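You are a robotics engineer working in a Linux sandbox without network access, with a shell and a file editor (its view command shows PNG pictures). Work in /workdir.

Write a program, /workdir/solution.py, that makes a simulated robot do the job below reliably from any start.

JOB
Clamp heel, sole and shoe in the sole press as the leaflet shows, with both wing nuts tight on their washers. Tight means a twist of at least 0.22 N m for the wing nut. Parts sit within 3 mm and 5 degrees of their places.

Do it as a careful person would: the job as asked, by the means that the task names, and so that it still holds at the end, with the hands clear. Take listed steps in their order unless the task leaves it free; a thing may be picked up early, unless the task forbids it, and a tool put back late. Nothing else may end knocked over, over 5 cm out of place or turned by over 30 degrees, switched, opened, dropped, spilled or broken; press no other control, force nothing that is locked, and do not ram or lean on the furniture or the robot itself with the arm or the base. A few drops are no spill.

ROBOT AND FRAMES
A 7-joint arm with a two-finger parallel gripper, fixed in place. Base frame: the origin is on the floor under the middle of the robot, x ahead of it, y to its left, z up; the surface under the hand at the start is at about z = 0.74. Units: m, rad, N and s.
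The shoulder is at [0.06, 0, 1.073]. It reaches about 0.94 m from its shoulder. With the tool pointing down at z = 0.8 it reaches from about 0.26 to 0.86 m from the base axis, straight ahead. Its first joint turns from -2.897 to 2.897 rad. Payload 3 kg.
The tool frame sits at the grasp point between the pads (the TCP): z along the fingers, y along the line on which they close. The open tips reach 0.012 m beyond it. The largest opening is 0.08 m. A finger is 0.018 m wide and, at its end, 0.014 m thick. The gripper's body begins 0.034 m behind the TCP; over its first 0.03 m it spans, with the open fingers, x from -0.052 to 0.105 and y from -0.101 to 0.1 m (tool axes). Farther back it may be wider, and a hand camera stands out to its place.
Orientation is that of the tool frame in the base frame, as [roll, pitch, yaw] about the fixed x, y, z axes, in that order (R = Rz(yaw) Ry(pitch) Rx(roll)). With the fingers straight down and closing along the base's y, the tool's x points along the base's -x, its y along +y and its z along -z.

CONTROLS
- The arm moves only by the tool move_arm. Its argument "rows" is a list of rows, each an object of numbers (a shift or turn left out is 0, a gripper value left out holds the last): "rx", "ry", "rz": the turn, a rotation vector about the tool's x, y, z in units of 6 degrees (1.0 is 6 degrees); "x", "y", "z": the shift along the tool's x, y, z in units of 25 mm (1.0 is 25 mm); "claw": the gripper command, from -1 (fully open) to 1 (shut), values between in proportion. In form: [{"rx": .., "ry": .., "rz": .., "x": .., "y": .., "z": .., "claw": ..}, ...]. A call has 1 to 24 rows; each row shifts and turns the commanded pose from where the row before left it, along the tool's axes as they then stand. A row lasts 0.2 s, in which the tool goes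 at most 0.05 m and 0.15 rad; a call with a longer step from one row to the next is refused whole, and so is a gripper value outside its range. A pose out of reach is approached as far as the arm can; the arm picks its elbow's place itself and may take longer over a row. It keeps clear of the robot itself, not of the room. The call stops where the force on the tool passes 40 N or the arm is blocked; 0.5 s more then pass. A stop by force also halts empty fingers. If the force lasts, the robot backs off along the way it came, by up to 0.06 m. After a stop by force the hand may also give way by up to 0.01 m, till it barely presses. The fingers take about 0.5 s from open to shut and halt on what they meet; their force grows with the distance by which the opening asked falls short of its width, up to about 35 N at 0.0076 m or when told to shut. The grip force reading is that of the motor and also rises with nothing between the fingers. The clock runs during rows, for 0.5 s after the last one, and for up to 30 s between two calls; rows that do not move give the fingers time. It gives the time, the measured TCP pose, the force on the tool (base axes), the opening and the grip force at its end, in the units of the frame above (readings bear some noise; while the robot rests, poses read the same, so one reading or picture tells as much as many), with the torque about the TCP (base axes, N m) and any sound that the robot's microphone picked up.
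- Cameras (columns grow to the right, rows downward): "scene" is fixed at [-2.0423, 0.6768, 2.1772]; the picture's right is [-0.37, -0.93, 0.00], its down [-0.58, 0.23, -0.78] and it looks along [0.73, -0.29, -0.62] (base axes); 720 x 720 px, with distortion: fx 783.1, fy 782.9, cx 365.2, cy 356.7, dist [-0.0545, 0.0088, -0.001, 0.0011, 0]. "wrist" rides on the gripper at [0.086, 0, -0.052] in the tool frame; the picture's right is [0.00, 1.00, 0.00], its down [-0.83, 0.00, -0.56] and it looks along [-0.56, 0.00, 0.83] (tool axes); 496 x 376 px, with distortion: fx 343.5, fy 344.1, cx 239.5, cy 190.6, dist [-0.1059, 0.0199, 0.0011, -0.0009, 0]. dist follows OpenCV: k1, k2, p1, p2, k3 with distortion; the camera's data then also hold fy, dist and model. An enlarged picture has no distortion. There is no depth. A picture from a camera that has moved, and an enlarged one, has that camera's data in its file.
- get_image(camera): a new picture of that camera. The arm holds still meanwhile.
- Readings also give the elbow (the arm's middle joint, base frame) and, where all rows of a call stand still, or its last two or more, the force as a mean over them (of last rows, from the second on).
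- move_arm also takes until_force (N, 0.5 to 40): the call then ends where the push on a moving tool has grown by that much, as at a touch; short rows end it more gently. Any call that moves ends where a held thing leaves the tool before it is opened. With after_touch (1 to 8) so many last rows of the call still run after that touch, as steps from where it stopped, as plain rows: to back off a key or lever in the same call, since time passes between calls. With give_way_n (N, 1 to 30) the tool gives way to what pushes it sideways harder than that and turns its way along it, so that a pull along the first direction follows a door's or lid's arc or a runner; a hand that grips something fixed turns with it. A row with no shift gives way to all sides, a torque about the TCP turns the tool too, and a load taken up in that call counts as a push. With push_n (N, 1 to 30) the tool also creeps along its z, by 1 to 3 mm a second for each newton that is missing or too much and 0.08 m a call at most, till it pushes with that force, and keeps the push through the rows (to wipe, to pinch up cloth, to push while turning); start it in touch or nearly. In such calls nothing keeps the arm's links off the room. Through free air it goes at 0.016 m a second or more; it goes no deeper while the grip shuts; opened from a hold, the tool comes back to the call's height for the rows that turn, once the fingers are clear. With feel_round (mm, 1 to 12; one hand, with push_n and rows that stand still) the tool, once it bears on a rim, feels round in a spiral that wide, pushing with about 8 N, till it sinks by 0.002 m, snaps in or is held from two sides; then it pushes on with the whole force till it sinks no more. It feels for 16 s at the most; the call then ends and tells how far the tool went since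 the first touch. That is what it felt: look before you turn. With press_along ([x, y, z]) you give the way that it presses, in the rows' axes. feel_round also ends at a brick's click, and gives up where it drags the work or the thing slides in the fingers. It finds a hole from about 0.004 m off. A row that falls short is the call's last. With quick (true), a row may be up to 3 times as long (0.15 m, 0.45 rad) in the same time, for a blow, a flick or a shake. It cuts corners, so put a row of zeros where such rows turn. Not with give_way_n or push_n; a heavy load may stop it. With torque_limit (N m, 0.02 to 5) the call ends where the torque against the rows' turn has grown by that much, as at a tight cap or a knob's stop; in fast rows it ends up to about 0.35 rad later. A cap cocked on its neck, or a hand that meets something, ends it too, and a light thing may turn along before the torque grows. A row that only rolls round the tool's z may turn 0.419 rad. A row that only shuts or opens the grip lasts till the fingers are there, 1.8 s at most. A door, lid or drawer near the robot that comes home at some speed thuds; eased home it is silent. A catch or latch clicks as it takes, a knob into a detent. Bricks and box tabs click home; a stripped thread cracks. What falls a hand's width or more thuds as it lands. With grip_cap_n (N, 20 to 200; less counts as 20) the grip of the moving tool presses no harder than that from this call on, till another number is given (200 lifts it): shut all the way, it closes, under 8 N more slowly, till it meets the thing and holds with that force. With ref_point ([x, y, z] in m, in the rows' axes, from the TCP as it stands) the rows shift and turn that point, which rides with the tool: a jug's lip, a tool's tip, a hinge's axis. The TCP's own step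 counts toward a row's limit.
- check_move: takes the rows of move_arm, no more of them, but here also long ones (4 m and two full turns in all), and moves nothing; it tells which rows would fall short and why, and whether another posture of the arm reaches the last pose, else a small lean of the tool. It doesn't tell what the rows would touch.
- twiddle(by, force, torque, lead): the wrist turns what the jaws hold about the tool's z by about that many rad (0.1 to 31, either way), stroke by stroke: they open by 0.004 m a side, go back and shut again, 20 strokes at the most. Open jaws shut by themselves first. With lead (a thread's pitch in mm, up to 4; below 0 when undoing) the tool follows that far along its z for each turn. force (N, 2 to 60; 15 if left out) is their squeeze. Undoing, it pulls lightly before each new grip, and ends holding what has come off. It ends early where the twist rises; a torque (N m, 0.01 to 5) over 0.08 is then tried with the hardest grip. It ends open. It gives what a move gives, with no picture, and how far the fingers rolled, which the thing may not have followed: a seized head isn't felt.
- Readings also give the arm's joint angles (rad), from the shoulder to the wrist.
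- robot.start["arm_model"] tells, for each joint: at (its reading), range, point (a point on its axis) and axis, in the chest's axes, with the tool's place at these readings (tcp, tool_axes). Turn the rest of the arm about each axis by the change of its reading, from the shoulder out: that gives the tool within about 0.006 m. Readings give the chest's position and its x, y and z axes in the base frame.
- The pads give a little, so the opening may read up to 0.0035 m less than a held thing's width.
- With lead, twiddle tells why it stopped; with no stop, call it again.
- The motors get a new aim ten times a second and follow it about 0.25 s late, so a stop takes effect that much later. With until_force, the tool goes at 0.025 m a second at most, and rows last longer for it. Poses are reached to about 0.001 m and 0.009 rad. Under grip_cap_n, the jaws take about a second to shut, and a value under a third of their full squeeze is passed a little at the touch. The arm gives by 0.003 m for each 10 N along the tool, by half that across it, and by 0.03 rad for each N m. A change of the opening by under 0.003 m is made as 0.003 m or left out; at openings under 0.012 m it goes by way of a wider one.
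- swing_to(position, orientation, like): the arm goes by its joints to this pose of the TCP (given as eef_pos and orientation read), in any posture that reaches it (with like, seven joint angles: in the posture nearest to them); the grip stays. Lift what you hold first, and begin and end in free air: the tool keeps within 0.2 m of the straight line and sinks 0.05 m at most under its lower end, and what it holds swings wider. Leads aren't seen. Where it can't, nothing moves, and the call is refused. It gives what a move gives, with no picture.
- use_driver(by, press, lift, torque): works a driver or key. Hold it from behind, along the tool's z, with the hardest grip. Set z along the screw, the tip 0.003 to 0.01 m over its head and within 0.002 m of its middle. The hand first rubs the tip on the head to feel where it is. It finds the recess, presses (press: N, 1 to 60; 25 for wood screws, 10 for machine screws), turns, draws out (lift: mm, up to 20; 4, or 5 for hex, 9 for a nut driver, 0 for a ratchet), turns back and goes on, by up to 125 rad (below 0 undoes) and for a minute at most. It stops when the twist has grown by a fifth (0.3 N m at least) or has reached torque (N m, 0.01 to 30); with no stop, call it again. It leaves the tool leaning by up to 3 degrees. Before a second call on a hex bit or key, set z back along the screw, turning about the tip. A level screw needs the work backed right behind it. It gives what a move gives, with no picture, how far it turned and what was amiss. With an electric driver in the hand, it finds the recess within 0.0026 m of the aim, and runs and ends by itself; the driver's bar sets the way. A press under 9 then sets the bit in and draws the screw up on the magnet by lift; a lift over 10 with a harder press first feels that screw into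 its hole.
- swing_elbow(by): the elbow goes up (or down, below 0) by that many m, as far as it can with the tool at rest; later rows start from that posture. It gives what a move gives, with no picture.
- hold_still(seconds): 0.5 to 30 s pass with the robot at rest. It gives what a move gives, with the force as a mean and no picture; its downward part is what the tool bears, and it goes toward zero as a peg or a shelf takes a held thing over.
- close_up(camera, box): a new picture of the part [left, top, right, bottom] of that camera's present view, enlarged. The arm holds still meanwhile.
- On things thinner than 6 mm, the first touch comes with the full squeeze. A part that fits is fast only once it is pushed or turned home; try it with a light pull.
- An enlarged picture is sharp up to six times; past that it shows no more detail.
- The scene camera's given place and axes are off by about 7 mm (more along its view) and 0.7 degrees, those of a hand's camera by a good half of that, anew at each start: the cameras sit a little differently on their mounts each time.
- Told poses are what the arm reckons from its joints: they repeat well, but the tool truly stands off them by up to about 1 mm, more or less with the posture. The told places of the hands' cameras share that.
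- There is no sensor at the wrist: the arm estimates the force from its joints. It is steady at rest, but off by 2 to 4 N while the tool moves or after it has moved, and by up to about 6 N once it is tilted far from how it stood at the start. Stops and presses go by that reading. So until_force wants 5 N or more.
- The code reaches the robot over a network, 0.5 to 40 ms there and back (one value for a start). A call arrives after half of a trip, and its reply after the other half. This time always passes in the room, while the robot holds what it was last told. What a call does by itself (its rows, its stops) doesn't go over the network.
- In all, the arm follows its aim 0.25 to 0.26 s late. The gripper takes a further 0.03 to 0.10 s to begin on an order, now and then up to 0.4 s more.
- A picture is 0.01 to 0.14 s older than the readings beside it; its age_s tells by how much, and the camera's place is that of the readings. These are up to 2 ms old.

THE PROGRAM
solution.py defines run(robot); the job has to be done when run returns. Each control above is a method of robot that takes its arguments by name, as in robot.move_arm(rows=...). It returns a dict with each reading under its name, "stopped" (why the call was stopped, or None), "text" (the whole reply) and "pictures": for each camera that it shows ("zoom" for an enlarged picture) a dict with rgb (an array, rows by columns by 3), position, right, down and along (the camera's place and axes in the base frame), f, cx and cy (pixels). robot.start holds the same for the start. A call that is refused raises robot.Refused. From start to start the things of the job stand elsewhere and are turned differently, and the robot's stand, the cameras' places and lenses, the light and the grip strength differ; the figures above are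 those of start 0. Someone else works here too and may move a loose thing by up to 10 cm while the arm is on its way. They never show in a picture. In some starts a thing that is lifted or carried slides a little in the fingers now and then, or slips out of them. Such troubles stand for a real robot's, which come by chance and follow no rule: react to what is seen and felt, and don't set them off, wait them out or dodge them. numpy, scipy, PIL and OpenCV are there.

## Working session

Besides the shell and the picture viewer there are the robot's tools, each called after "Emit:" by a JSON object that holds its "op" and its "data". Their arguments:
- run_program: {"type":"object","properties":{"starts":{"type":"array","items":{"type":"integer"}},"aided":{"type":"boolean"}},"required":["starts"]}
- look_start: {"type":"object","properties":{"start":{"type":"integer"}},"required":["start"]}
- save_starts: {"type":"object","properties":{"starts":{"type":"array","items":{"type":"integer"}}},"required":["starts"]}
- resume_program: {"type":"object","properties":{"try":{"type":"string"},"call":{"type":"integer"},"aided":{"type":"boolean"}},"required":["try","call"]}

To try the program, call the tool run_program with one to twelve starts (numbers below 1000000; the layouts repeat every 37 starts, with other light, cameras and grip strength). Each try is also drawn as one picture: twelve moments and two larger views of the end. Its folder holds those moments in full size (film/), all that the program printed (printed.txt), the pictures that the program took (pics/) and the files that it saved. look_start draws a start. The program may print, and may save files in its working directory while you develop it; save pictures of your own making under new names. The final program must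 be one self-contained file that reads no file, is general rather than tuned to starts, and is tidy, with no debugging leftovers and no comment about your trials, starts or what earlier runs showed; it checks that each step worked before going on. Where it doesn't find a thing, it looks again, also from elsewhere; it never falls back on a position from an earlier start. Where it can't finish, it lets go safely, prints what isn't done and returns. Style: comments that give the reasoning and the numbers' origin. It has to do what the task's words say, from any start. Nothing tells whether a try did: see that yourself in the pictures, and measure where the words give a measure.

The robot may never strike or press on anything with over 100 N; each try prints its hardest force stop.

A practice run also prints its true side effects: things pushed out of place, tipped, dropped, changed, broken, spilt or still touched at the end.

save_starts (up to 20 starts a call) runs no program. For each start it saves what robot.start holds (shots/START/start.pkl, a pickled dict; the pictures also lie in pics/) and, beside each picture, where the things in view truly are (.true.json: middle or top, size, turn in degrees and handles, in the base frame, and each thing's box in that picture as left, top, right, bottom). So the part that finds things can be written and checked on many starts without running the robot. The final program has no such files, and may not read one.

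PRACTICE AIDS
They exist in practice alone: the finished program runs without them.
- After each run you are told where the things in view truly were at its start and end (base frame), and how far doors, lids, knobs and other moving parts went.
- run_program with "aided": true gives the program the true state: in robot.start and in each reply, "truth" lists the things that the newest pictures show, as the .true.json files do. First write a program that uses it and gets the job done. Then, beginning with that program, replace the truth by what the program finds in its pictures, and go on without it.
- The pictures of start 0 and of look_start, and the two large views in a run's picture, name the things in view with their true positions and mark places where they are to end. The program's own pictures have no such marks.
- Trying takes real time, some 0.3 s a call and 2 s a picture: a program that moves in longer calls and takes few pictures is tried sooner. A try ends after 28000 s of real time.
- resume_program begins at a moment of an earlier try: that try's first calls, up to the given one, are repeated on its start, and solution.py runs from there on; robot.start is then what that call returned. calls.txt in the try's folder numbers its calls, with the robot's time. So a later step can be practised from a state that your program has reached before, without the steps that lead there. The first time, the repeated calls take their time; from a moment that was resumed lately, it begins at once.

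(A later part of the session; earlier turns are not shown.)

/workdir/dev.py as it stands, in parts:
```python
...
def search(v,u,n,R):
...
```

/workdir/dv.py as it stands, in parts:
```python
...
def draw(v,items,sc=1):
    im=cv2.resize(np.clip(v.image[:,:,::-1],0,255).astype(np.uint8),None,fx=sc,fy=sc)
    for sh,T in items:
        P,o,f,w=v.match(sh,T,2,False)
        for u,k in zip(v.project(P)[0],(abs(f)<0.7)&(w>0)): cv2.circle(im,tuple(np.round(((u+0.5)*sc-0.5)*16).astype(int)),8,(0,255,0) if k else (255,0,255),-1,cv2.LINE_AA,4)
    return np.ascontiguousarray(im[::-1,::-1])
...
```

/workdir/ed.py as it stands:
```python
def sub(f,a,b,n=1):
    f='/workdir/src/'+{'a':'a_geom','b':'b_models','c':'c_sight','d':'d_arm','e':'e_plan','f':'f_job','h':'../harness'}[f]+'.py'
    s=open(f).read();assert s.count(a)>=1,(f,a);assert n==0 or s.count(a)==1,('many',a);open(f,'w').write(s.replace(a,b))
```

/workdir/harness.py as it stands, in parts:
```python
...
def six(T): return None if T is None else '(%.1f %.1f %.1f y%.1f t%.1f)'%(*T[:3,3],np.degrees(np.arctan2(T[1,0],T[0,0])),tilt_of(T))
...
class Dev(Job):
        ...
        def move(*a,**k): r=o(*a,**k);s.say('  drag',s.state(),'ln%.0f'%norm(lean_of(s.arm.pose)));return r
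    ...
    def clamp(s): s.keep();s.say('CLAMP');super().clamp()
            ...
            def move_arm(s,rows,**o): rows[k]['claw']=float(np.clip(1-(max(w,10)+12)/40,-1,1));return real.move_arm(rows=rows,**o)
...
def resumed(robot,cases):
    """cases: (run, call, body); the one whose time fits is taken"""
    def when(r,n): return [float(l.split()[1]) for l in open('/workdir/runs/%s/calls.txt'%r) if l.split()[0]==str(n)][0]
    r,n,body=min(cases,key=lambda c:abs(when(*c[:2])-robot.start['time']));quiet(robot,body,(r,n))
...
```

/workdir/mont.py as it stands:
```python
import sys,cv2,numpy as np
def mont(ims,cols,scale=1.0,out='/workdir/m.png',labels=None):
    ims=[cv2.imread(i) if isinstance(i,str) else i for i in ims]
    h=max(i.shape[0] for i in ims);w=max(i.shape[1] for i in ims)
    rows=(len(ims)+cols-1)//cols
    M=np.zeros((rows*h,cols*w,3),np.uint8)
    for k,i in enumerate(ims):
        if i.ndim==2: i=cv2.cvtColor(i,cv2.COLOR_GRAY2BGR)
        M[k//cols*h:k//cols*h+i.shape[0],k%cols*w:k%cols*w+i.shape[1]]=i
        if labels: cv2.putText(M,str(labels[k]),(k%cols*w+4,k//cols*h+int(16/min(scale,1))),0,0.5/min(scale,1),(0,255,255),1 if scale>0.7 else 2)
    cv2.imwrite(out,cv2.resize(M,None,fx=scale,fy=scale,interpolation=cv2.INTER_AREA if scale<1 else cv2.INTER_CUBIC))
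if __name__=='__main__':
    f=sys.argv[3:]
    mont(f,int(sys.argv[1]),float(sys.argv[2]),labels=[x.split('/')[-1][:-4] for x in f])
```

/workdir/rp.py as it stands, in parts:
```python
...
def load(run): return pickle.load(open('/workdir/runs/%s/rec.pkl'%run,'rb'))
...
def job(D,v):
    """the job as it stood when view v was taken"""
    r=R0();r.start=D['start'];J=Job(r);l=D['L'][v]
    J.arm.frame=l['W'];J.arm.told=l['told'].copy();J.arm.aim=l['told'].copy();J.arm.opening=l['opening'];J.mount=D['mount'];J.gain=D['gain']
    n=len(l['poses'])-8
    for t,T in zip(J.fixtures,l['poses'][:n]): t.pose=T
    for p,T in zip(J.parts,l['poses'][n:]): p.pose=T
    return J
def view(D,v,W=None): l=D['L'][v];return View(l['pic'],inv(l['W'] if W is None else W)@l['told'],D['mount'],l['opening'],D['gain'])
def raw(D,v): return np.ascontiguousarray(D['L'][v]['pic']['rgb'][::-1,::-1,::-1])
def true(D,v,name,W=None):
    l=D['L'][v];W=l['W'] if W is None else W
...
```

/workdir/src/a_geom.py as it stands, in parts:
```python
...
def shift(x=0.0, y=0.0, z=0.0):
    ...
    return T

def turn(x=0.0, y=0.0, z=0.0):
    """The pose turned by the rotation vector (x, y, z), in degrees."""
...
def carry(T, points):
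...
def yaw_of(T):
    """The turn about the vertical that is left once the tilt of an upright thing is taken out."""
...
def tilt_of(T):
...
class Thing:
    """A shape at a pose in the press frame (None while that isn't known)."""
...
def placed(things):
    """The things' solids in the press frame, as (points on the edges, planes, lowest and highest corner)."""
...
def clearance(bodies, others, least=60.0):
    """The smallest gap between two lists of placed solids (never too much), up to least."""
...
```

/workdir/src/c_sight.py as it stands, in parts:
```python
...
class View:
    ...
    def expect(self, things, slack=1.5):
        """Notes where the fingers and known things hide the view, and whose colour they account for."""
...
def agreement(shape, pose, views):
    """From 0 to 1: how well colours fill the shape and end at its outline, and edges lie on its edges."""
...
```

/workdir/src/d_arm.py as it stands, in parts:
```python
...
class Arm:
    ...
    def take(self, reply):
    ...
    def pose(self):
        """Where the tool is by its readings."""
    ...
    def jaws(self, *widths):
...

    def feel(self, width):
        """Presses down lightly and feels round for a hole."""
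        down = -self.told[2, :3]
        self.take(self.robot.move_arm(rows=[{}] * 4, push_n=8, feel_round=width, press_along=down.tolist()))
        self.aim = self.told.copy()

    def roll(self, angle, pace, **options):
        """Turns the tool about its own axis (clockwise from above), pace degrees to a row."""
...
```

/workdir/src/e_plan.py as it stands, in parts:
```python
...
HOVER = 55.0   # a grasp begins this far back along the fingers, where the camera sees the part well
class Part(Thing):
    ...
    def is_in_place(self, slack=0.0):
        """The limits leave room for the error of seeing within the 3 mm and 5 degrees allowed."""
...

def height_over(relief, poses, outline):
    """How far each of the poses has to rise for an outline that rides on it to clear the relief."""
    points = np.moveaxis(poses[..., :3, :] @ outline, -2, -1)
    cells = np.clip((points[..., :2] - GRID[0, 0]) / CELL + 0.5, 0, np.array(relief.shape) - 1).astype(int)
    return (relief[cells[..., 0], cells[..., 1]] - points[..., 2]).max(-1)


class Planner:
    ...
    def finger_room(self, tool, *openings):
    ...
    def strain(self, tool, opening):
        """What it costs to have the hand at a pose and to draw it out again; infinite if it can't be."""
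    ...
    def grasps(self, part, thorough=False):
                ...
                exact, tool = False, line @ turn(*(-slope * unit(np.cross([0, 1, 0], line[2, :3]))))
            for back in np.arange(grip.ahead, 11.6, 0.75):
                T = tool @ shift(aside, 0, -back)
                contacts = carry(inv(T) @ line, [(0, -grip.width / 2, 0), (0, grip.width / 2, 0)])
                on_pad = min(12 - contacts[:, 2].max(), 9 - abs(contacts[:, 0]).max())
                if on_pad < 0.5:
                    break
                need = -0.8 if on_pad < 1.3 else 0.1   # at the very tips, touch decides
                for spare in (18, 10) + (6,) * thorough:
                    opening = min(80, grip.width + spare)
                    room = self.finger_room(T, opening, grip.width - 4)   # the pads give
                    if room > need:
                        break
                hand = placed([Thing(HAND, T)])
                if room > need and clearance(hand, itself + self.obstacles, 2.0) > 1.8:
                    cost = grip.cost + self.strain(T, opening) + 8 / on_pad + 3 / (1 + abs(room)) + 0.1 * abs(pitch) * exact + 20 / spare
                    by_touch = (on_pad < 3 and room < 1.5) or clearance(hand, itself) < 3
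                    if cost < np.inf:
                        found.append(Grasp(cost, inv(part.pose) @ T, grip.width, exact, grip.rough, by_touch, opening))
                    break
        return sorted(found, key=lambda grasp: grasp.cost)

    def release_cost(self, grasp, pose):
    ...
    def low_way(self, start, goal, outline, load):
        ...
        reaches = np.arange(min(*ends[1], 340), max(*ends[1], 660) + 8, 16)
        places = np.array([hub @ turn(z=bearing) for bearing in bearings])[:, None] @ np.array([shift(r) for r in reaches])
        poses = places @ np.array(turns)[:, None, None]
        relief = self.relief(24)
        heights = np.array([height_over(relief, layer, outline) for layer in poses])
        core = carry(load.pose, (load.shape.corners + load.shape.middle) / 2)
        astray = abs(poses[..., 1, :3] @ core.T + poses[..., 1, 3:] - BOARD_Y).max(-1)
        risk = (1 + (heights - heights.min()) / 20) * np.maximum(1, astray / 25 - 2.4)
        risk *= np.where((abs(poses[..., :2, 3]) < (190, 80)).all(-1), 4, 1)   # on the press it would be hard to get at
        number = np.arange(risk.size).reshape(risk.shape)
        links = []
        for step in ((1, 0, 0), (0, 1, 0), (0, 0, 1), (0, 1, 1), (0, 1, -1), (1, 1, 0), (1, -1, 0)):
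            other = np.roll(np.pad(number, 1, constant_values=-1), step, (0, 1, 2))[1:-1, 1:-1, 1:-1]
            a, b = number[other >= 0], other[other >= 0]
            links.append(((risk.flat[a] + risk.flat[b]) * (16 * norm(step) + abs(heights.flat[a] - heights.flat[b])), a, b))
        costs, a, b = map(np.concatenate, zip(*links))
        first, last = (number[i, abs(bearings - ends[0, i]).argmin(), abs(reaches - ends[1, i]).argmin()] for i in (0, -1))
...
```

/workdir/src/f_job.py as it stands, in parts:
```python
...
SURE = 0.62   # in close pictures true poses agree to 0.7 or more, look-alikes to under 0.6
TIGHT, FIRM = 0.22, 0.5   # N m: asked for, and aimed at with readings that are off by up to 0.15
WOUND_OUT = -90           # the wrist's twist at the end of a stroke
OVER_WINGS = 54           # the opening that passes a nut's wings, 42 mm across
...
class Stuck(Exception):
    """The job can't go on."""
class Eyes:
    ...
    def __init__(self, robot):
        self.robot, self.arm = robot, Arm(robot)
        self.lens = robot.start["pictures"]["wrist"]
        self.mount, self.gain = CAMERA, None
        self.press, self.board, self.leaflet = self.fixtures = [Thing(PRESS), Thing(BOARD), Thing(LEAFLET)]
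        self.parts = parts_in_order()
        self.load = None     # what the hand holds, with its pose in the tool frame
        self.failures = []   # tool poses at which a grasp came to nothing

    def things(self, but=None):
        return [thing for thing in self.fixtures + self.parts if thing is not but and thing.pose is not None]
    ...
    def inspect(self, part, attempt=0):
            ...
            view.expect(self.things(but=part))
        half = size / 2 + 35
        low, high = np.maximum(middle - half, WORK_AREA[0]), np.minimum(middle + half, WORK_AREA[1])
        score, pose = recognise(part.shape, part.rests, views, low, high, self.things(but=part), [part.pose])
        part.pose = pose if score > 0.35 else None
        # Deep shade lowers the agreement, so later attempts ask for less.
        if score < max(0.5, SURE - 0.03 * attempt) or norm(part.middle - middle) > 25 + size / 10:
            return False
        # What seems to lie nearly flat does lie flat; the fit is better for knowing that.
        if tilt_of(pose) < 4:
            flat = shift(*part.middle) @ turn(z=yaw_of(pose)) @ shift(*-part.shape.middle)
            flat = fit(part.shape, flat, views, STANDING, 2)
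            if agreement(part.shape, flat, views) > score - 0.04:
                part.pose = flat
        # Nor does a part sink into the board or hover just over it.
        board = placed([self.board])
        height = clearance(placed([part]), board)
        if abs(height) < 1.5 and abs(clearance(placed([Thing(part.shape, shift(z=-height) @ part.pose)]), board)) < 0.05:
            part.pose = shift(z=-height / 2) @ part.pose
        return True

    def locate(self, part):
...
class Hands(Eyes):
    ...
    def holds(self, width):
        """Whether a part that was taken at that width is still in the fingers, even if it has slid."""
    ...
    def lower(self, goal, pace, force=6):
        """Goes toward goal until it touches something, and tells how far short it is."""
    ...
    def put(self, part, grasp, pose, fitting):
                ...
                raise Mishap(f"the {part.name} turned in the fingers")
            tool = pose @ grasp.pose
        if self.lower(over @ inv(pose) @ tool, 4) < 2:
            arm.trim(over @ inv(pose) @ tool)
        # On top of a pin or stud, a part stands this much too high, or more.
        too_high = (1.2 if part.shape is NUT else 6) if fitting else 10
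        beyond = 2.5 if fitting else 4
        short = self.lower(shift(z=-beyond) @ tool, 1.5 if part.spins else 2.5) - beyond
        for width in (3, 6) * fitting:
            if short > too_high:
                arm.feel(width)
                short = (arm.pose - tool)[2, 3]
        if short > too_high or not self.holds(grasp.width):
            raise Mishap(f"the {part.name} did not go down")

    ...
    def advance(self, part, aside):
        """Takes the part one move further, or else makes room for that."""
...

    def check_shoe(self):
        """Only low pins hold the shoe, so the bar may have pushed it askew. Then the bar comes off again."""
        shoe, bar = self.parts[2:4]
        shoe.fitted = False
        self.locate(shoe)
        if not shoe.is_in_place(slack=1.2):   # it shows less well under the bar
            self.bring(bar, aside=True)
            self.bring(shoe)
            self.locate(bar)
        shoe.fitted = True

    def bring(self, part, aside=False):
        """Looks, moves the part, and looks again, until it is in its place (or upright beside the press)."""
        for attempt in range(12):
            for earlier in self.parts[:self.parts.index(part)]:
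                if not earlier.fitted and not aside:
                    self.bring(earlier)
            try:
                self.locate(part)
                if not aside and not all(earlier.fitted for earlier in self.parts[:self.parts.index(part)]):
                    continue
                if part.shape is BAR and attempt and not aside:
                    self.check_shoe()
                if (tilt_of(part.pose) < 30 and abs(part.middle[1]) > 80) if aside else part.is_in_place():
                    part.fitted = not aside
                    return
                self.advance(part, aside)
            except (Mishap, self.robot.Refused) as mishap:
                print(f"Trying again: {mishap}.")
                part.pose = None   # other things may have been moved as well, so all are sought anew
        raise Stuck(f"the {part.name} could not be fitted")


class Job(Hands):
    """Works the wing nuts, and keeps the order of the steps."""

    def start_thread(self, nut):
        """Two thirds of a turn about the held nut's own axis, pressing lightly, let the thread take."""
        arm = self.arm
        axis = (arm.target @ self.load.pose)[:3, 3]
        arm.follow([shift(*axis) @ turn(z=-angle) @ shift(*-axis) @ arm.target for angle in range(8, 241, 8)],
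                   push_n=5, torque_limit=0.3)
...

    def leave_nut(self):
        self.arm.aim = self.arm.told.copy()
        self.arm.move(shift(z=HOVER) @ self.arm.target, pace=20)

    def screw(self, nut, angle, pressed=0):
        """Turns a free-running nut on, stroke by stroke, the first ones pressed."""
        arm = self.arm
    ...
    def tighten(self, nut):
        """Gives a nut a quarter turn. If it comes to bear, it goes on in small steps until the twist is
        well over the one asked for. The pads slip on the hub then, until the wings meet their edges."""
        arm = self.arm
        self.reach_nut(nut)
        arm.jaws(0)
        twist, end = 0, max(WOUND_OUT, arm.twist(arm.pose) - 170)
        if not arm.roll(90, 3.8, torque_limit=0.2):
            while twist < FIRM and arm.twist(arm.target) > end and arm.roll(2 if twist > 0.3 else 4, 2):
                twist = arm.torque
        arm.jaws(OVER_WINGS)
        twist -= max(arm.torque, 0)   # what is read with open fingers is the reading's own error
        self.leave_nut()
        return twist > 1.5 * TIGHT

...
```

```bash
cd /workdir && export OMP_NUM_THREADS=1 OPENBLAS_NUM_THREADS=1 && grep -A14 "^#344 " runs/031_start69/log.txt | cut -c1-170; sed -n 236,250p runs/031_start69/calls.txt | tr '\n' ' '; sed -n 296,305p src/f_job.py; cat > t1.py <<'E'
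from rp import *
D=load('031_start69');last=None
for i,l in enumerate(D['L']):
    s=[(n[:9],carry(inv(D['L'][60]['W']),np.multiply(t['centre'],1000)).round().tolist(),t['tilt']) for n in ('small patent shoe','press bar','sole press') for t in l['truth'] if t['name']==n]
    if s and s!=last and 50<i<104 and len(s)>1: print(i,l['tag'],s);last=s
mont([raw(D,i) for i in (65,97,98,99,100,101)],3,0.8)
E
python t1.py
```

```text
#344 730s v97 inspect washer at the toe True 0.79 (345.1 10.0 8.3 y-151.6 t0.0) truth-[ 0.5 -0.6 -0.6] y-0 t0
#344 730s v97 pick wash w26 c7 tw26 ln10 
#355 751s v98   picked [-0.   0.2  0. ] [344.4   9.1  29.1] h88.4 F[ 0.7 -1.3 -2. ] M0.05 o24.8 q3 0.3
#355 751s v98 put (150.0 0.0 132.8 y166.5 t0.0) ln10
#359 757s v100   load 0.76 [ 0.3 -0.  -0.1] [-0. -0.  0.] truth-[ 1.  -0.3 -0.5] y-42 t0
#359 757s v100   refit (-0.0 0.2 -0.1 y0.0 t0.0)
#364 764s v100   short 13.7 [149.7  -0.4 153.3] h46.5 F[-0.9 -0.5  1.3] M0.04 o24.8 q3 0.1
   #365 STOP stopped in row 4: it sank and bears again, or is held from two sides; the commanded pose is now the measured o
#365 777s v100   down (150.0 -0.8 134.6 y164.9 t2.0) [149.4  -1.8 143.9] h44.8 F[1.3 1.7 3.5] M-0.02 o24.8 q3 0.1
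#367 781s v100 LOCATE washer at the toe
#373 790s v103   refit (-0.1 -0.0 -0.0 y-0.0 t0.0)
#373 790s v103 inspect washer at the toe True 0.85 (149.3 -0.3 133.1 y-60.1 t0.0) truth-[ 0.5 -0.6 -0.4] y-44 t0
#373 790s v103 LOCATE wing nut at the heel
#379 803s v106 inspect wing nut at the heel True 0.81 (401.0 -118.0 0.2 y114.8 t0.0) truth-[ 0.3 -0.7 -0.7] y115 t0
#379 803s v106 pick wing w17 c5 tw61 ln0 
#390 826s v107   picked [ 0. -0. -0.] [ 400.9 -117.6   27.1] h114.7 F[ 0.5 -0.8 -0.2] M0.00 o16.1 q3 0.2
236 479.3 s close_up 237 488.6 s move_arm 238 493.4 s move_arm 239 493.5 s close_up 240 494.9 s move_arm 241 497.9 s move_arm 242 498.8 s move_arm 243 499.8 s move_arm 244 500.7 s move_arm 245 502.9 s move_arm 246 504.9 s move_arm 247 506.5 s move_arm 248 508.0 s move_arm 249 511.9 s move_arm 250 511.9 s close_up         arm.trim(tool @ shift(z=-4))
        # Where every millimetre of depth counts, the hand goes on until fingertips or palm touch.
        if self.lower(shift(z=-2 * grasp.by_touch) @ tool, 0.8) > 2 * grasp.by_touch + 2.5:
            raise Mishap(f"the fingers met something at the {part.name}")
        if arm.reply["stopped"]:
            arm.move(shift(z=0.4) @ arm.target)
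        arm.jaws(*np.arange(grasp.opening - 4, grasp.width - 5, -4), 0)
        # The pads give by up to 3.5 mm.
        if not (-5 < arm.opening - grasp.width < 3 if grasp.exact else self.holds(grasp.width)):
            raise Mishap(f"the fingers missed the {part.name}")
51 inspect shoe [('small pat', [2.0, 0.0, 71.0], 0), ('press bar', [0.0, -0.0, 99.0], 0), ('sole pres', [2.0, -0.0, 72.0], 0)]
59 inspect washer at the heel [('small pat', [2.0, 0.0, 71.0], 0), ('press bar', [2.0, -0.0, 99.0], 0), ('sole pres', [2.0, -0.0, 72.0], 0)]
66 survey [('small pat', [2.0, 0.0, 71.0], 0), ('press bar', [2.0, -0.0, 99.0], 0)]
68 survey [('small pat', [2.0, 0.0, 71.0], 0), ('press bar', [2.0, -0.0, 99.0], 0), ('sole pres', [2.0, -0.0, 72.0], 0)]
69 survey [('small pat', [2.0, 0.0, 71.0], 0), ('press bar', [2.0, -0.0, 99.0], 0)]
70 inspect washer at the toe [('small pat', [2.0, 0.0, 71.0], 0), ('press bar', [2.0, -0.0, 99.0], 0), ('sole pres', [2.0, -0.0, 72.0], 0)]
74 survey [('small pat', [2.0, 0.0, 71.0], 0), ('press bar', [2.0, -0.0, 99.0], 0)]
76 survey [('small pat', [2.0, 0.0, 71.0], 0), ('press bar', [2.0, -0.0, 99.0], 0), ('sole pres', [2.0, -0.0, 72.0], 0)]
77 survey [('small pat', [2.0, 0.0, 71.0], 0), ('press bar', [2.0, -0.0, 99.0], 0)]
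78 inspect washer at the toe [('small pat', [2.0, 0.0, 71.0], 0), ('press bar', [2.0, -0.0, 99.0], 0), ('sole pres', [2.0, -0.0, 72.0], 0)]
82 survey [('small pat', [2.0, 0.0, 71.0], 0), ('press bar', [2.0, -0.0, 99.0], 0)]
84 survey [('small pat', [2.0, 0.0, 71.0], 0), ('press bar', [2.0, -0.0, 99.0], 0), ('sole pres', [2.0, -0.0, 72.0], 0)]
85 survey [('small pat', [2.0, 0.0, 71.0], 0), ('press bar', [2.0, -0.0, 99.0], 0)]
86 inspect washer at the toe [('small pat', [2.0, 0.0, 71.0], 0), ('press bar', [2.0, -0.0, 99.0], 0), ('sole pres', [2.0, -0.0, 72.0], 0)]
90 survey [('small pat', [2.0, 0.0, 71.0], 0), ('press bar', [2.0, -0.0, 99.0], 0)]
92 survey [('small pat', [2.0, 0.0, 71.0], 0), ('press bar', [2.0, -0.0, 99.0], 0), ('sole pres', [2.0, -0.0, 72.0], 0)]
93 survey [('small pat', [2.0, 0.0, 71.0], 0), ('press bar', [2.0, -0.0, 99.0], 0)]
94 inspect washer at the toe [('small pat', [2.0, 0.0, 71.0], 0), ('press bar', [2.0, -0.0, 99.0], 0), ('sole pres', [2.0, -0.0, 72.0], 0)]
100 inspect washer at the toe [('small pat', [-2.0, -1.0, 71.0], 0), ('press bar', [-0.0, 0.0, 99.0], 0), ('sole pres', [1.0, 0.0, 72.0], 0)]
103 inspect wing nut at the heel [('small pat', [-2.0, -1.0, 71.0], 0), ('press bar', [-0.0, 0.0, 99.0], 0)]
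```

View /workdir/m.png

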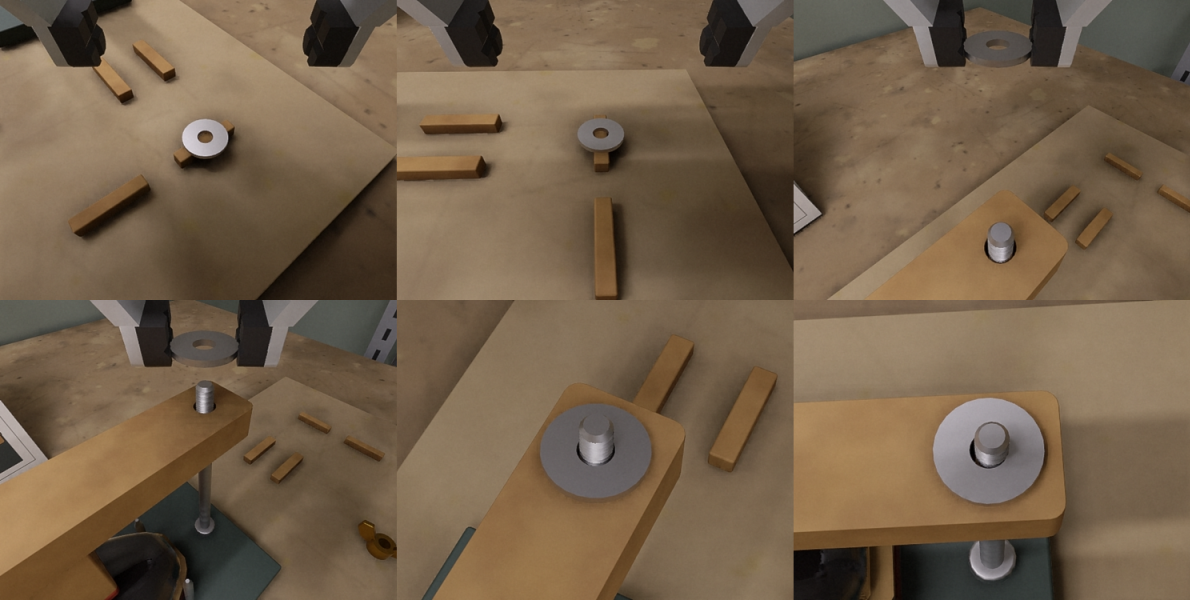

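```bash
cd /workdir && cat > t1.py <<'E'
import glob,re
from collections import Counter
C=Counter()
for f in sorted(glob.glob('runs/0[23]*/log.txt')):
    L=open(f).read().splitlines();T={l.split()[0]:float(l.split()[1]) for l in open(f.replace('log.txt','calls.txt'))}
    name=None
    for i,l in enumerate(L):
        if ' pick ' in l: name=l.split()[4];fe=[];load=''
        if ' put (' in l: z=float(l.split()[6]);ln=l.split()[-1];fit=z in (14.6,30.5,36.3,114.8,132.8,142.8);C[name]+=fit
        if '  load ' in l: load=l.split('truth-')[-1]
        if 'STOP' in l and ('sank' in l or 'felt' in l or 'feel' in l or 'drag' in l):
            n=int(l.split()[0][1:]);fe.append(round(T.get(str(n),0)-T.get(str(n-1),0)))
        if '  down' in l and fe: print(f[5:17],name,ln,fe,load[:26],l.split('down')[1][:34])
print(C)
E
python t1.py
```

```text
029_start29/ heel ln0 [6, 7] [-1.4  0.8  1. ] y0 t1  (-81.0 -0.7 22.5 y0.7 t3.9) [-74.
029_start29/ heel ln0 [14, 5] [-1.9 -0.2  0. ] y0 t1  (-86.0 -4.5 29.9 y5.4 t3.7) [-80.
029_start29/ heel ln0 [5, 10] [-1.2  0.   0.5] y0 t0  (-82.0 0.5 22.4 y-0.7 t6.0) [-75.
029_start35/ wash ln0 [4] [ 0.7  0.  -0.9] y-51 t0  (-149.7 -2.1 132.4 y51.8 t0.3) [-
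031_start69/ wash ln10 [13] [ 1.  -0.3 -0.5] y-42 t0  (150.0 -0.8 134.6 y164.9 t2.0) [1
031_start72/ wash ln0 [16] [0.5 1.  0.2] y-13 t1  (-150.6 -0.3 128.4 y-168.7 t2.7) 
031_start73/ sole ln0 [4] [ 0.2 -0.4  0.4] y0 t0  (-2.6 0.9 31.1 y1.7 t0.3) [-18.  
031_start73/ wing ln0 [6] [-1.  -0.9  0. ] y-116 t0  (148.9 -1.1 142.6 y57.7 t0.2) [14
Counter({'heel': 33, 'wash': 29, 'sole': 28, 'wing': 27, 'shoe': 22, 'bar': 21, 'w58': 12, 'w53': 10, 'w46': 6, 'w32': 3, 'w26': 2, 'w18': 0})
```

```bash
cd /workdir && cat > t1.py <<'E'
import glob,re,numpy as np
for f in sorted(glob.glob('runs/031*/log.txt')):
    L=open(f).read().splitlines();A={'pick':[],'screw':[],'tight':[]}
    for i,l in enumerate(L):
        m=re.search(r' M(-?[\d.]+) ',l)
        if m:
            k='pick' if 'picked' in l or 'down' in l else 'screw' if 'screw' in L[i+1] else 'tight' if 'tighten' in L[i+1] else None
            if k: A[k].append(float(m[1]))
    print(f[5:17],{k:'%.2f+-%.2f (%d)'%(np.mean(v),np.std(v),len(v)) for k,v in A.items()})
E
python t1.py
```

```text
031_start57/ {'pick': '0.05+-0.09 (32)', 'screw': '0.06+-0.07 (4)', 'tight': '0.11+-0.05 (8)'}
031_start59/ {'pick': '0.09+-0.11 (34)', 'screw': '0.12+-0.07 (4)', 'tight': '0.23+-0.08 (19)'}
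031_start62/ {'pick': '0.05+-0.11 (28)', 'screw': '0.14+-0.09 (7)', 'tight': '0.16+-0.05 (6)'}
031_start66/ {'pick': '0.08+-0.05 (24)', 'screw': '0.12+-0.05 (4)', 'tight': '0.11+-0.05 (5)'}
031_start68/ {'pick': '-0.24+-0.10 (24)', 'screw': '-0.14+-0.02 (5)', 'tight': '-0.23+-0.04 (4)'}
031_start69/ {'pick': '0.05+-0.08 (18)', 'screw': '0.09+-0.04 (7)', 'tight': '0.14+-0.04 (8)'}
031_start70/ {'pick': '-0.10+-0.07 (22)', 'screw': '-0.16+-0.07 (4)', 'tight': '-0.15+-0.03 (5)'}
031_start71/ {'pick': '0.07+-0.09 (20)', 'screw': '0.14+-0.03 (4)', 'tight': '0.17+-0.09 (7)'}
031_start72/ {'pick': '-0.02+-0.10 (18)', 'screw': '0.01+-0.04 (5)', 'tight': '0.10+-0.07 (8)'}
031_start73/ {'pick': '0.16+-0.08 (22)', 'screw': '0.21+-0.04 (4)', 'tight': '0.21+-0.06 (15)'}
```

```bash
cd /workdir && export OMP_NUM_THREADS=1 OPENBLAS_NUM_THREADS=1 && cat > t1.py <<'E'
from rp import *
import glob
for f in sorted(glob.glob('runs/031*')+glob.glob('runs/019*')):
    D=load(f[5:]);I=[i for i,l in enumerate(D['L']) if l['tag']=='inspect shoe' and l['poses'][6] is not None and l['poses'][6][2,3]>100]
    if not I: continue
    I=I[-3:]
    if I[-1]+1>=len(D['L']): continue
    J=job(D,I[-1]+1);W=J.arm.frame;p=J.parts[2];V=[view(D,i,W) for i in I]
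    if p.pose is None: continue
    for v in V: v.expect(J.things(but=p))
    a=fit(SHOE,shift(*p.pose[:2,3],36.3)@turn(z=yaw_of(p.pose)),V,SLIDING,2)
    t=true(D,I[1],'patent',W)[0][0]-true(D,I[1],'sole press',W)[0][0] if true(D,I[1],'patent',W) else np.zeros(3)
    print(f[5:],six(p.pose),'%.2f'%agreement(SHOE,p.pose,V),six(a),'%.2f'%agreement(SHOE,a,V),t[:2], 'before',D['L'][I[0]]['poses'][5][:2,3])
E
python t1.py
```

```text
019_start0 (-0.4 1.5 34.6 y0.4 t0.0) 0.89 (-0.9 0.7 36.3 y-0.0 t0.0) 0.89 [-0.71  0.71] before [-0.91  0.72]
019_start10 (0.6 1.4 35.4 y-0.2 t0.0) 0.82 (0.8 1.4 36.3 y-0.1 t0.0) 0.82 [-0.  1.] before [0.02 0.33]
019_start12 (1.0 1.4 35.3 y0.3 t0.0) 0.88 (0.6 0.7 36.3 y-0.1 t0.0) 0.90 [0.71 0.71] before [1.09 0.93]
019_start13 (0.2 0.4 35.4 y-0.4 t0.0) 0.86 (0.1 0.1 36.3 y-0.5 t0.0) 0.86 [0. 0.] before [0.36 0.09]
019_start14 (0.6 0.7 36.8 y-0.1 t0.0) 0.87 (0.2 0.7 36.3 y-0.2 t0.0) 0.87 [0.71 0.71] before [0.36 0.24]
019_start26 (0.5 1.1 35.6 y-0.3 t0.0) 0.88 (0.3 0.7 36.3 y-0.4 t0.0) 0.89 [0.   1.41] before [-0.13  0.14]
019_start3 (0.1 1.3 35.7 y0.0 t0.0) 0.91 (0.0 1.1 36.3 y-0.1 t0.0) 0.91 [0.71 2.12] before [-0.02  0.79]
019_start5 (0.6 1.4 35.4 y-0.1 t0.0) 0.82 (0.4 0.9 36.3 y-0.3 t0.0) 0.81 [-0.    1.41] before [0.35 0.43]
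019_start7 (0.8 1.2 35.6 y-0.0 t0.0) 0.89 (0.8 1.0 36.3 y-0.0 t0.0) 0.89 [0.71 0.71] before [0.56 0.57]
031_start57 (0.7 0.1 36.4 y0.0 t0.0) 0.88 (0.7 0.1 36.3 y0.0 t0.0) 0.88 [0.71 0.71] before [ 0.66 -0.18]
031_start59 (0.1 0.8 35.5 y-0.2 t0.0) 0.81 (0.1 0.6 36.3 y-0.3 t0.0) 0.81 [0.71 0.71] before [-0.02  0.2 ]
031_start62 (-0.3 -0.3 33.2 y1.0 t3.0) 0.89 (-0.4 1.4 36.3 y2.1 t0.0) 0.60 [0. 0.] before [0.51 0.26]
031_start66 (0.1 0.4 36.4 y-0.1 t0.0) 0.88 (0.1 0.4 36.3 y-0.1 t0.0) 0.88 [0. 0.] before [0.38 0.16]
031_start68 (-0.7 -0.6 37.0 y-0.8 t0.0) 0.90 (-0.3 -0.2 36.3 y-0.5 t0.0) 0.89 [-0.71 -0.71] before [-0.44 -1.1 ]
031_start69 (1.1 -0.3 36.7 y-0.1 t0.0) 0.90 (1.1 -0.1 36.3 y-0.0 t0.0) 0.90 [0.71 0.71] before [ 0.93 -0.62]
031_start70 (0.7 -0.2 36.1 y-0.5 t0.0) 0.89 (0.8 -0.2 36.3 y-0.4 t0.0) 0.89 [0. 0.] before [ 0.61 -0.75]
031_start71 (1.0 0.6 35.2 y0.3 t0.0) 0.83 (0.3 -0.1 36.3 y-0.0 t0.0) 0.83 [0. 0.] before [ 0.37 -0.37]
031_start72 (0.7 1.1 36.0 y0.5 t0.0) 0.83 (0.6 1.0 36.3 y0.4 t0.0) 0.82 [0.71 0.71] before [0.42 0.42]
031_start73 (0.6 0.0 35.7 y0.0 t0.0) 0.91 (0.6 -0.1 36.3 y0.0 t0.0) 0.90 [ 0.71 -0.71] before [ 0.32 -0.72]
```

```bash
cd /workdir && export OMP_NUM_THREADS=1 OPENBLAS_NUM_THREADS=1 && python - <<'E'
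from ed import sub
sub('f','''        if tilt_of(pose) < 4:
            flat = shift(*part.middle) @ turn(z=yaw_of(pose)) @ shift(*-part.shape.middle)
            flat = fit(part.shape, flat, views, STANDING, 2)
            if agreement(part.shape, flat, views) > score - 0.04:
                part.pose = flat
''','''        if tilt_of(pose) < 4:
            flat = shift(*part.middle) @ turn(z=yaw_of(pose)) @ shift(*-part.shape.middle)
            for start, spread, reach in [(flat, STANDING, 2)] + [(part.goal, SLIDING, 4)] * bool(near and not part.spins):
                flat = fit(part.shape, start, views, spread, reach)
                if agreement(part.shape, flat, views) > score - 0.04:
                    part.pose = flat
''')
sub('f','''        # What seems to lie nearly flat does lie flat; the fit is better for knowing that.''','''        # What seems to lie nearly flat does, and in the press at its known height; the fit is better for that.''')
sub('f','''        for width in (3, 6) * fitting:
            if short > too_high:
                arm.feel(width)
                short = (arm.pose - tool)[2, 3]
''','''        # Then it is tried again in small steps all round. Sliding it under load would drag the parts below.
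        for step, angle in product((1, 2) * fitting, range(0, 360, 60)):
            if short > too_high and self.holds(grasp.width):
                beside = shift(*carry(turn(z=angle + 30 * step), (step * (0.9 if part.spins else 1.2), 0, 0))) @ tool
                arm.move(shift(z=1.5) @ arm.target, shift(z=short + 1.5) @ beside, pace=1.5, until_force=10)
                short = self.lower(shift(z=-beyond) @ beside, 1.5) - beyond
''')
sub('d','''    def feel(self, width):
        """Presses down lightly and feels round for a hole."""
        down = -self.told[2, :3]
        self.take(self.robot.move_arm(rows=[{}] * 4, push_n=8, feel_round=width, press_along=down.tolist()))
        self.aim = self.told.copy()

''','')
sub('e','''                for spare in (18, 10) + (6,) * thorough:
                    opening = min(80, grip.width + spare)
                    room = self.finger_room(T, opening, grip.width - 4)   # the pads give
                    if room > need:
                        break
                hand = placed([Thing(HAND, T)])
                if room > need and clearance(hand, itself + self.obstacles, 2.0) > 1.8:
                    cost = grip.cost + self.strain(T, opening) + 8 / on_pad + 3 / (1 + abs(room)) + 0.1 * abs(pitch) * exact + 20 / spare
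                    by_touch = (on_pad < 3 and room < 1.5) or clearance(hand, itself) < 3
''','''                for spare in (18, 10) + (6,) * thorough:
                    opening = min(80, grip.width + spare)
                    room = self.finger_room(T, opening, grip.width - 4)   # the pads give
                    by_touch = on_pad < 3 and room < 1.5
                    if room > need and (not by_touch or self.finger_room(T, opening) < room + 1):
                        break
                else:
                    continue
                hand = placed([Thing(HAND, T)])
                if clearance(hand, itself + self.obstacles, 2.0) > 1.8:
                    cost = grip.cost + self.strain(T, opening) + 8 / on_pad + 3 / (1 + abs(room)) \\
                        + 0.1 * abs(pitch) * exact + 20 / spare
                    by_touch = by_touch or clearance(hand, itself) < 3
''')
s=open('src/f_job.py').read();a=s.index('    def check_shoe');b=s.index('class Job')
s=s[:a]+'''    def check_shoe(self):
        """The pins leave the shoe 5 mm of play, so work on the bar can shift it. Then all over it comes off again."""
        shoe, bar = self.parts[2:4]
        shoe.fitted = False
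        self.locate(shoe)
        shoe.fitted = shoe.is_in_place(slack=0.6)
        for part in self.parts[:2:-1]:
            if not shoe.fitted and (part.fitted or part is bar):
                part.fitted = False
                self.bring(part, aside=True)

    def bring(self, part, aside=False):
        """Looks, moves the part, and looks again, until it is in its place (or upright beside the press)."""
        earlier = [] if aside else self.parts[:self.parts.index(part)]
        for attempt in range(12):
            try:
                for other in earlier:
                    if not other.fitted:
                        self.bring(other)
                self.locate(part)
                if aside:
                    if tilt_of(part.pose) < 30 and not over_press(part.middle):
                        return
                else:
                    part.fitted = part.is_in_place()
                    if part is self.parts[3] and over_press(part.middle) or part is self.parts[5] and part.fitted:
                        self.check_shoe()
                if all(other.fitted for other in earlier) and part.pose is not None:
                    if part.fitted:
                        return
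                    self.advance(part, aside)
            except (Mishap, self.robot.Refused) as mishap:
                print(f"Trying again: {mishap}.")
                part.fitted, part.pose = False, None   # other things may have been moved as well, so all are sought anew
        raise Stuck(f"the {part.name} could not be fitted")


'''+s[b:]
open('src/f_job.py','w').write(s)
sub('e','''        risk *= np.where((abs(poses[..., :2, 3]) < (190, 80)).all(-1), 4, 1)''','''        risk *= np.where(over_press(poses[..., 3]), 4, 1)''')
sub('e','''def height_over(''','''def over_press(points):
    return (abs(points[..., :2]) < (190, 80)).all(-1)


def height_over(''')
sub('f','''TIGHT, FIRM = 0.22, 0.5   # N m: asked for, and aimed at with readings that are off by up to 0.15''',
'''FIRM = 0.5                # N m: the 0.22 asked for, and room for readings that scatter by 0.1''')
sub('f','''    def leave_nut(self):
        self.arm.aim = self.arm.told.copy()
        self.arm.move(shift(z=HOVER) @ self.arm.target, pace=20)
''','''    def leave_nut(self):
        arm = self.arm
        self.idle_torques.append(arm.torque)
        arm.aim = arm.told.copy()
        arm.move(shift(z=HOVER) @ arm.target, pace=20)
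''')
sub('f','''        self.failures = []   # tool poses at which a grasp came to nothing
''','''        self.failures = []   # tool poses at which a grasp came to nothing
        self.idle_torques = []   # what is read with open fingers: the reading's own error
''')
sub('f','''                twist = arm.torque
        arm.jaws(OVER_WINGS)
        twist -= max(arm.torque, 0)   # what is read with open fingers is the reading's own error
        self.leave_nut()
        return twist > 1.5 * TIGHT''','''                twist = arm.torque - np.mean(self.idle_torques)
        arm.jaws(OVER_WINGS)
        self.leave_nut()
        return twist >= FIRM''')
E
grep -n "def tighten" -A16 src/f_job.py
```

```text
556:    def tighten(self, nut):
557-        """Gives a nut a quarter turn. If it comes to bear, it goes on in small steps until the twist is
558-        well over the one asked for. The pads slip on the hub then, until the wings meet their edges."""
559-        arm = self.arm
560-        self.reach_nut(nut)
561-        arm.jaws(0)
562-        twist, end = 0, max(WOUND_OUT, arm.twist(arm.pose) - 170)
563-        if not arm.roll(90, 3.8, torque_limit=0.2):
564-            while twist < FIRM and arm.twist(arm.target) > end and arm.roll(2 if twist > 0.3 else 4, 2):
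565-                twist = arm.torque - np.mean(self.idle_torques)
566-        arm.jaws(OVER_WINGS)
567-        self.leave_nut()
568-        return twist >= FIRM
569-
570-    def clamp(self):
571-        """The bar rocks on the shoe, so both nuts come down to their washers before either bears."""
572-        washers, nuts = self.parts[4:6], self.parts[6:]
```

```bash
cd /workdir && python - <<'E'
from ed import sub
sub('f',"np.mean(self.idle_torques)","np.mean(self.idle_torques or 0)")
sub('f',"FIRM = 0.5                #","FIRM = 0.45               #")
sub('h',"def only(k):","""def rest(J):
    for p in J.parts:
        if not p.fitted: J.bring(p)
    J.clamp()
def only(k):""")
E
cat > solution.py <<'E'
import sys; sys.path.insert(0,"/workdir")
from harness import *
def run(robot): resumed(robot,[('031_start69',367,rest)])
E
```

```text
(no output)
```

Emit:
{"op": "resume_program", "data": {"try": "031_start69", "call": 367, "aided": true}}

```text
start 69: the program ran to its end; ended at 2139 s after 743 calls; force stops 1, the hardest at 40 N; side effects: none; picture: runs/032_start69/film.png
truly, at the start (base frame, m): heel block middle [0.757, 0.306, 0.765], turned 45.0 degrees; leather sole middle [0.266, 0.698, 0.76], turned 45.0 degrees; small patent shoe middle [0.347, 0.617, 0.784], turned 45.0 degrees; press bar middle [0.462, 0.423, 0.769], turned -45.0 degrees; press washer middle [0.818, 0.246, 0.758], turned -45.0 degrees; press washer middle [0.776, 0.203, 0.758], turned -45.0 degrees; wing nut middle [0.665, 0.236, 0.76], turned 50.0 degrees; wing nut middle [0.767, 0.116, 0.76], turned 70.0 degrees; press board middle [0.524, 0.44, 0.772], turned -45.0 degrees; sole press middle [0.567, 0.482, 0.821], turned -45.0 degrees
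truly, at the end (base frame, m): heel block middle [0.506, 0.544, 0.771], turned -45.0 degrees; leather sole middle [0.566, 0.482, 0.782], turned -46.0 degrees; small patent shoe middle [0.567, 0.481, 0.82], turned -45.0 degrees; press bar middle [0.567, 0.484, 0.848], turned -45.0 degrees; press washer middle [0.462, 0.589, 0.883], turned -12.0 degrees; wing nut middle [0.461, 0.588, 0.895], turned -137.0 degrees; wing nut middle [0.672, 0.375, 0.895], turned 101.0 degrees; sole press middle [0.567, 0.482, 0.821], turned -45.0 degrees; sole press leaflet middle [0.647, 0.752, 0.873], turned -37.0 degrees; press board middle [0.525, 0.44, 0.772], turned -45.0 degrees
Trying again: the washer at the heel did not go down.
#1108 2137s v123 DONE
```

```bash
cd /workdir && grep "pick \|put \|STOP\|FORCE\|Trying\|NOT\|inspect shoe\|short\|tighten\|False\|Error\|File" runs/032_start69/log.txt | cut -c1-130 | head -70
```

```text
#379 801s v6 inspect shoe True 0.93 (-3.0 -0.5 36.3 y0.1 t0.0) truth-[ 0.  -0.8  0.2] y-0 t0
#385 818s v9 pick wash w26 c9 tw-21 ln0 tips
#396 865s v10 put (30.0 -170.0 0.0 y30.0 t0.0) ln0
#404 878s v11   short 4.6 [  30.6 -169.5   13.3] h30.2 F[-1.3 -0.2  2.9] M0.18 o23.1 q3 0.1
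#418 904s v17 pick wash w26 c10 tw-49 ln0 tips
#429 950s v18 put (-210.0 -170.0 0.0 y-120.0 t0.0) ln0
   #437 STOP stopped in row 10: the force on the tool passed its limit at 40 N (the readings are from after the stop); the 
#437 963s v19   short 5.2 [-209.6 -170.    13.4] h139.8 F[-0.5  0.   0.3] M0.11 o23.4 q3 0.4
#456 997s v26 pick bar w32 c4 tw91 ln0 
#467 1025s v27 put (0.0 -170.0 56.0 y0.0 t0.0) ln0
#474 1036s v28   short 4.0 [   5.2 -170.8   67.9] h-179.8 F[-0.3 -0.4  1.4] M-0.11 o31.8 q3 -0.2
#490 1070s v35 inspect shoe True 0.88 (-3.2 -1.2 36.3 y-0.6 t0.0) truth-[ 0.1 -0.   0.2] y-0 t0
#490 1070s v35 pick shoe w46 c5 tw88 ln0 tips
#501 1096s v36 put (0.0 0.0 36.3 y0.0 t0.0) ln0
#516 1118s v40 inspect shoe True 0.88 (0.8 -0.4 36.3 y-0.3 t0.0) truth-[0.5 0.5 0.2] y-0 t0
#524 1142s v44 pick bar w32 c4 tw93 ln0 
#535 1165s v45 put (0.0 0.0 114.8 y0.0 t0.0) ln0
#558 1211s v53 inspect shoe True 0.91 (0.9 0.0 36.3 y-0.1 t0.0) truth-[0.7 0.2 0.3] y-0 t0
#564 1229s v56 pick wash w26 c10 tw112 ln0 tips
#574 1250s v57   short 3.0 [-210.3 -169.7   13.2] h-138.0 F[0.  0.2 4.1] M0.00 o44.1 q3 0.1
#576 1254s v57 put (-150.0 0.0 132.8 y100.7 t0.0) ln0
#586 1272s v59   short 11.0 [-148.    -9.7  156.9] h100.7 F[ 2.4 -0.5  1.9] M0.01 o23.4 q3 -0.3
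#588 1274s v59   short 11.1 [-147.2   -8.2  157. ] h100.7 F[ 1.3 -1.2  1.8] M-0.01 o23.4 q3 -0.3
#590 1276s v59   short 10.9 [-148.3   -8.2  156.8] h100.7 F[ 1.5 -0.5  1.3] M-0.06 o23.4 q3 -0.3
#592 1279s v59   short 11.0 [-149.5   -8.4  156.9] h100.7 F[ 1.4 -0.2  0.9] M-0.05 o23.4 q3 -0.3
#594 1281s v59   short 11.0 [-149.2   -9.5  156.9] h100.8 F[2.3 0.8 0.7] M-0.04 o23.4 q3 -0.3
#596 1284s v59   short 11.1 [-148.    -9.4  157. ] h100.7 F[ 2.4 -0.4  1. ] M-0.02 o23.4 q3 -0.3
#598 1286s v59   short 10.9 [-147.1   -9.   156.8] h100.7 F[ 2.1 -0.1  0.6] M0.05 o23.4 q3 -0.3
#600 1288s v59   short 11.0 [-147.8   -7.1  156.9] h100.7 F[ 2.1 -0.9  0.8] M0.11 o23.4 q3 -0.3
#602 1291s v59   short 11.1 [-149.    -7.6  157. ] h100.7 F[ 1.  -0.9  1.3] M0.05 o23.4 q3 -0.3
#604 1294s v59   short 11.1 [-149.7   -9.3  157. ] h100.7 F[ 1.3 -0.3  0.6] M-0.05 o23.4 q3 -0.3
#606 1296s v59   short 11.1 [-149.5  -10.   157. ] h100.7 F[0.9 0.5 0.1] M0.05 o23.4 q3 -0.3
#608 1298s v59   short 10.7 [-147.3  -10.4  156.6] h100.7 F[ 0.8  0.4 -0.2] M0.08 o23.4 q3 -0.3
#610 1301s v59   short 11.0 [-146.7   -9.3  156.9] h100.7 F[ 0.4  0.6 -0.4] M0.08 o23.4 q3 -0.3
#614 1313s v59   short 22.2 [-209.8 -169.6   13.2] h-138.2 F[0.2 0.3 2.9] M0.23 o23.4 q3 0.2
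Trying again: the washer at the heel did not go down.
#630 1353s v66 pick wash w26 c10 tw26 ln0 tips
#639 1371s v67   short 2.8 [-211.5 -171.4   13.2] h136.0 F[ 0.3 -1.2  1.2] M0.05 o43.7 q3 0.1
#642 1375s v67 put (-150.0 0.0 132.8 y-19.2 t0.0) ln0
#665 1418s v75 pick wash w26 c10 tw146 ln0 tips
#674 1438s v76   short 2.5 [  30.4 -169.3   13. ] h-129.3 F[0.1 0.5 0.8] M0.06 o44.1 q3 0.2
#677 1442s v76 put (150.0 0.0 132.8 y46.6 t0.0) ln0
#701 1488s v84 inspect shoe True 0.92 (1.0 0.1 36.3 y-0.0 t0.0) truth-[0.5 0.2 0.4] y-0 t0
#707 1506s v87 pick wing w17 c6 tw29 ln0 
#718 1528s v88 put (-150.0 0.0 142.8 y80.7 t0.0) ln0
   #729 STOP stopped in row 7: the torque grew by the amount asked; the commanded pose is now the measured one
#743 1580s v96 pick wing w17 c5 tw61 ln0 
#754 1602s v97 put (150.0 0.0 142.8 y56.5 t0.0) ln0
   #800 STOP stopped in row 4: the torque grew by the amount asked; the commanded pose is now the measured one
   #863 STOP stopped in row 3: the torque grew by the amount asked; the commanded pose is now the measured one
#956 1948s v117 tighten heel False 1 [-0.11]
#968 1968s v118 tighten  toe False 1 [0.11]
   #978 STOP stopped in row 10: the torque grew by the amount asked; the commanded pose is now the measured one
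#1009 2017s v119 tighten heel False 30 [0.1, 0.02, 0.11, 0.03, -0.06]
   #1020 STOP stopped in row 8: the torque grew by the amount asked; the commanded pose is now the measured one
#1030 2047s v120 tighten  toe True 9 [0.41, 0.41, 0.45, 0.5, 0.54]
   #1040 STOP stopped in row 8: the torque grew by the amount asked; the commanded pose is now the measured one
#1071 2090s v121 tighten heel True 30 [0.49, 0.49, 0.51, 0.44, 0.6]
   #1082 STOP stopped in row 8: the torque grew by the amount asked; the commanded pose is now the measured one
#1087 2112s v122 tighten  toe True 4 [-0.03, 0.26, 0.33, 0.65]
   #1097 STOP stopped in row 8: the torque grew by the amount asked; the commanded pose is now the measured one
#1108 2137s v123 tighten heel True 10 [0.48, 0.5, 0.49, 0.47, 0.67]
```

```bash
cd /workdir && export OMP_NUM_THREADS=1 OPENBLAS_NUM_THREADS=1 && grep "  load\|picked" runs/032_start69/log.txt | cut -c1-130 | sed -n '1,4p;11,16p'; sed -n 433,438p runs/032_start69/calls.txt; cat > t1.py <<'E'
from rp import *
D=load('032_start69');ims=[]
for i in (56,58,67):
    v=view(D,i);v.expect([]);l=D['L'][i];ims.append(draw(v,[(WASHER,v.tool@l['load'] if l['load'] is not None else l['poses'][7])],2)[:400,250:750])
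mont(ims,3,1)
E
python t1.py
```

```text
#396 865s v10   picked [-0.5 -0.1 -0. ] [149.5  -0.1 161.9] h55.8 F[-1.2  0.4 -0.1] M0.00 o23.1 q3 0.2
#399 872s v11   load 0.70 [0.9 0.  1.7] [0.  0.3 0. ] truth-[ 1.6 -0.6 -0.3] y-82 t0
#429 950s v18   picked [ 0.1  0.2 -0. ] [-151.2    0.5  164.2] h51.4 F[ 0.4  0.7 -2.5] M0.24 o23.4 q3 0.2
#432 956s v19   load 0.83 [ 0.1 -0.   0.1] [-0.  0. -0.] truth-[ 0.8 -0.  -0.6] y72 t1
#576 1254s v57   picked [-0.3 -0.1  0. ] [-209.8 -169.    22.5] h-138.1 F[ 1.3  0.  -2.8] M0.02 o23.4 q3 0.2
#581 1264s v59   load 0.59 [-8.6  0.1  3.1] [-0.2  2.1 -0. ] truth-[ 2.4 -5.6  3.5] y-58 t1
#642 1375s v67   picked [-0.4 -0.  -0. ] [-211.6 -171.2   25.9] h136.0 F[-0.5 -1.6 -1.5] M0.10 o23.4 q3 0.1
#646 1384s v69   load 0.59 [-0.7  0.  -0. ] [-0.  0. -0.] truth-[0.7 0.2 0.3] y35 t1
#677 1442s v76   picked [-0.2 -0.   0. ] [  30.1 -169.5   25. ] h-129.3 F[-0.1  0.3 -3.2] M-0.01 o24.8 q3 0.2
#682 1456s v78   load 0.65 [0.5 0.  0. ] [ 0. -0. -0.] truth-[ 1.5 -0.1 -0.2] y94 t0
433 957.6 s move_arm
434 958.5 s move_arm
435 959.5 s move_arm
436 960.4 s move_arm
437 962.9 s move_arm
438 964.9 s move_arm
```

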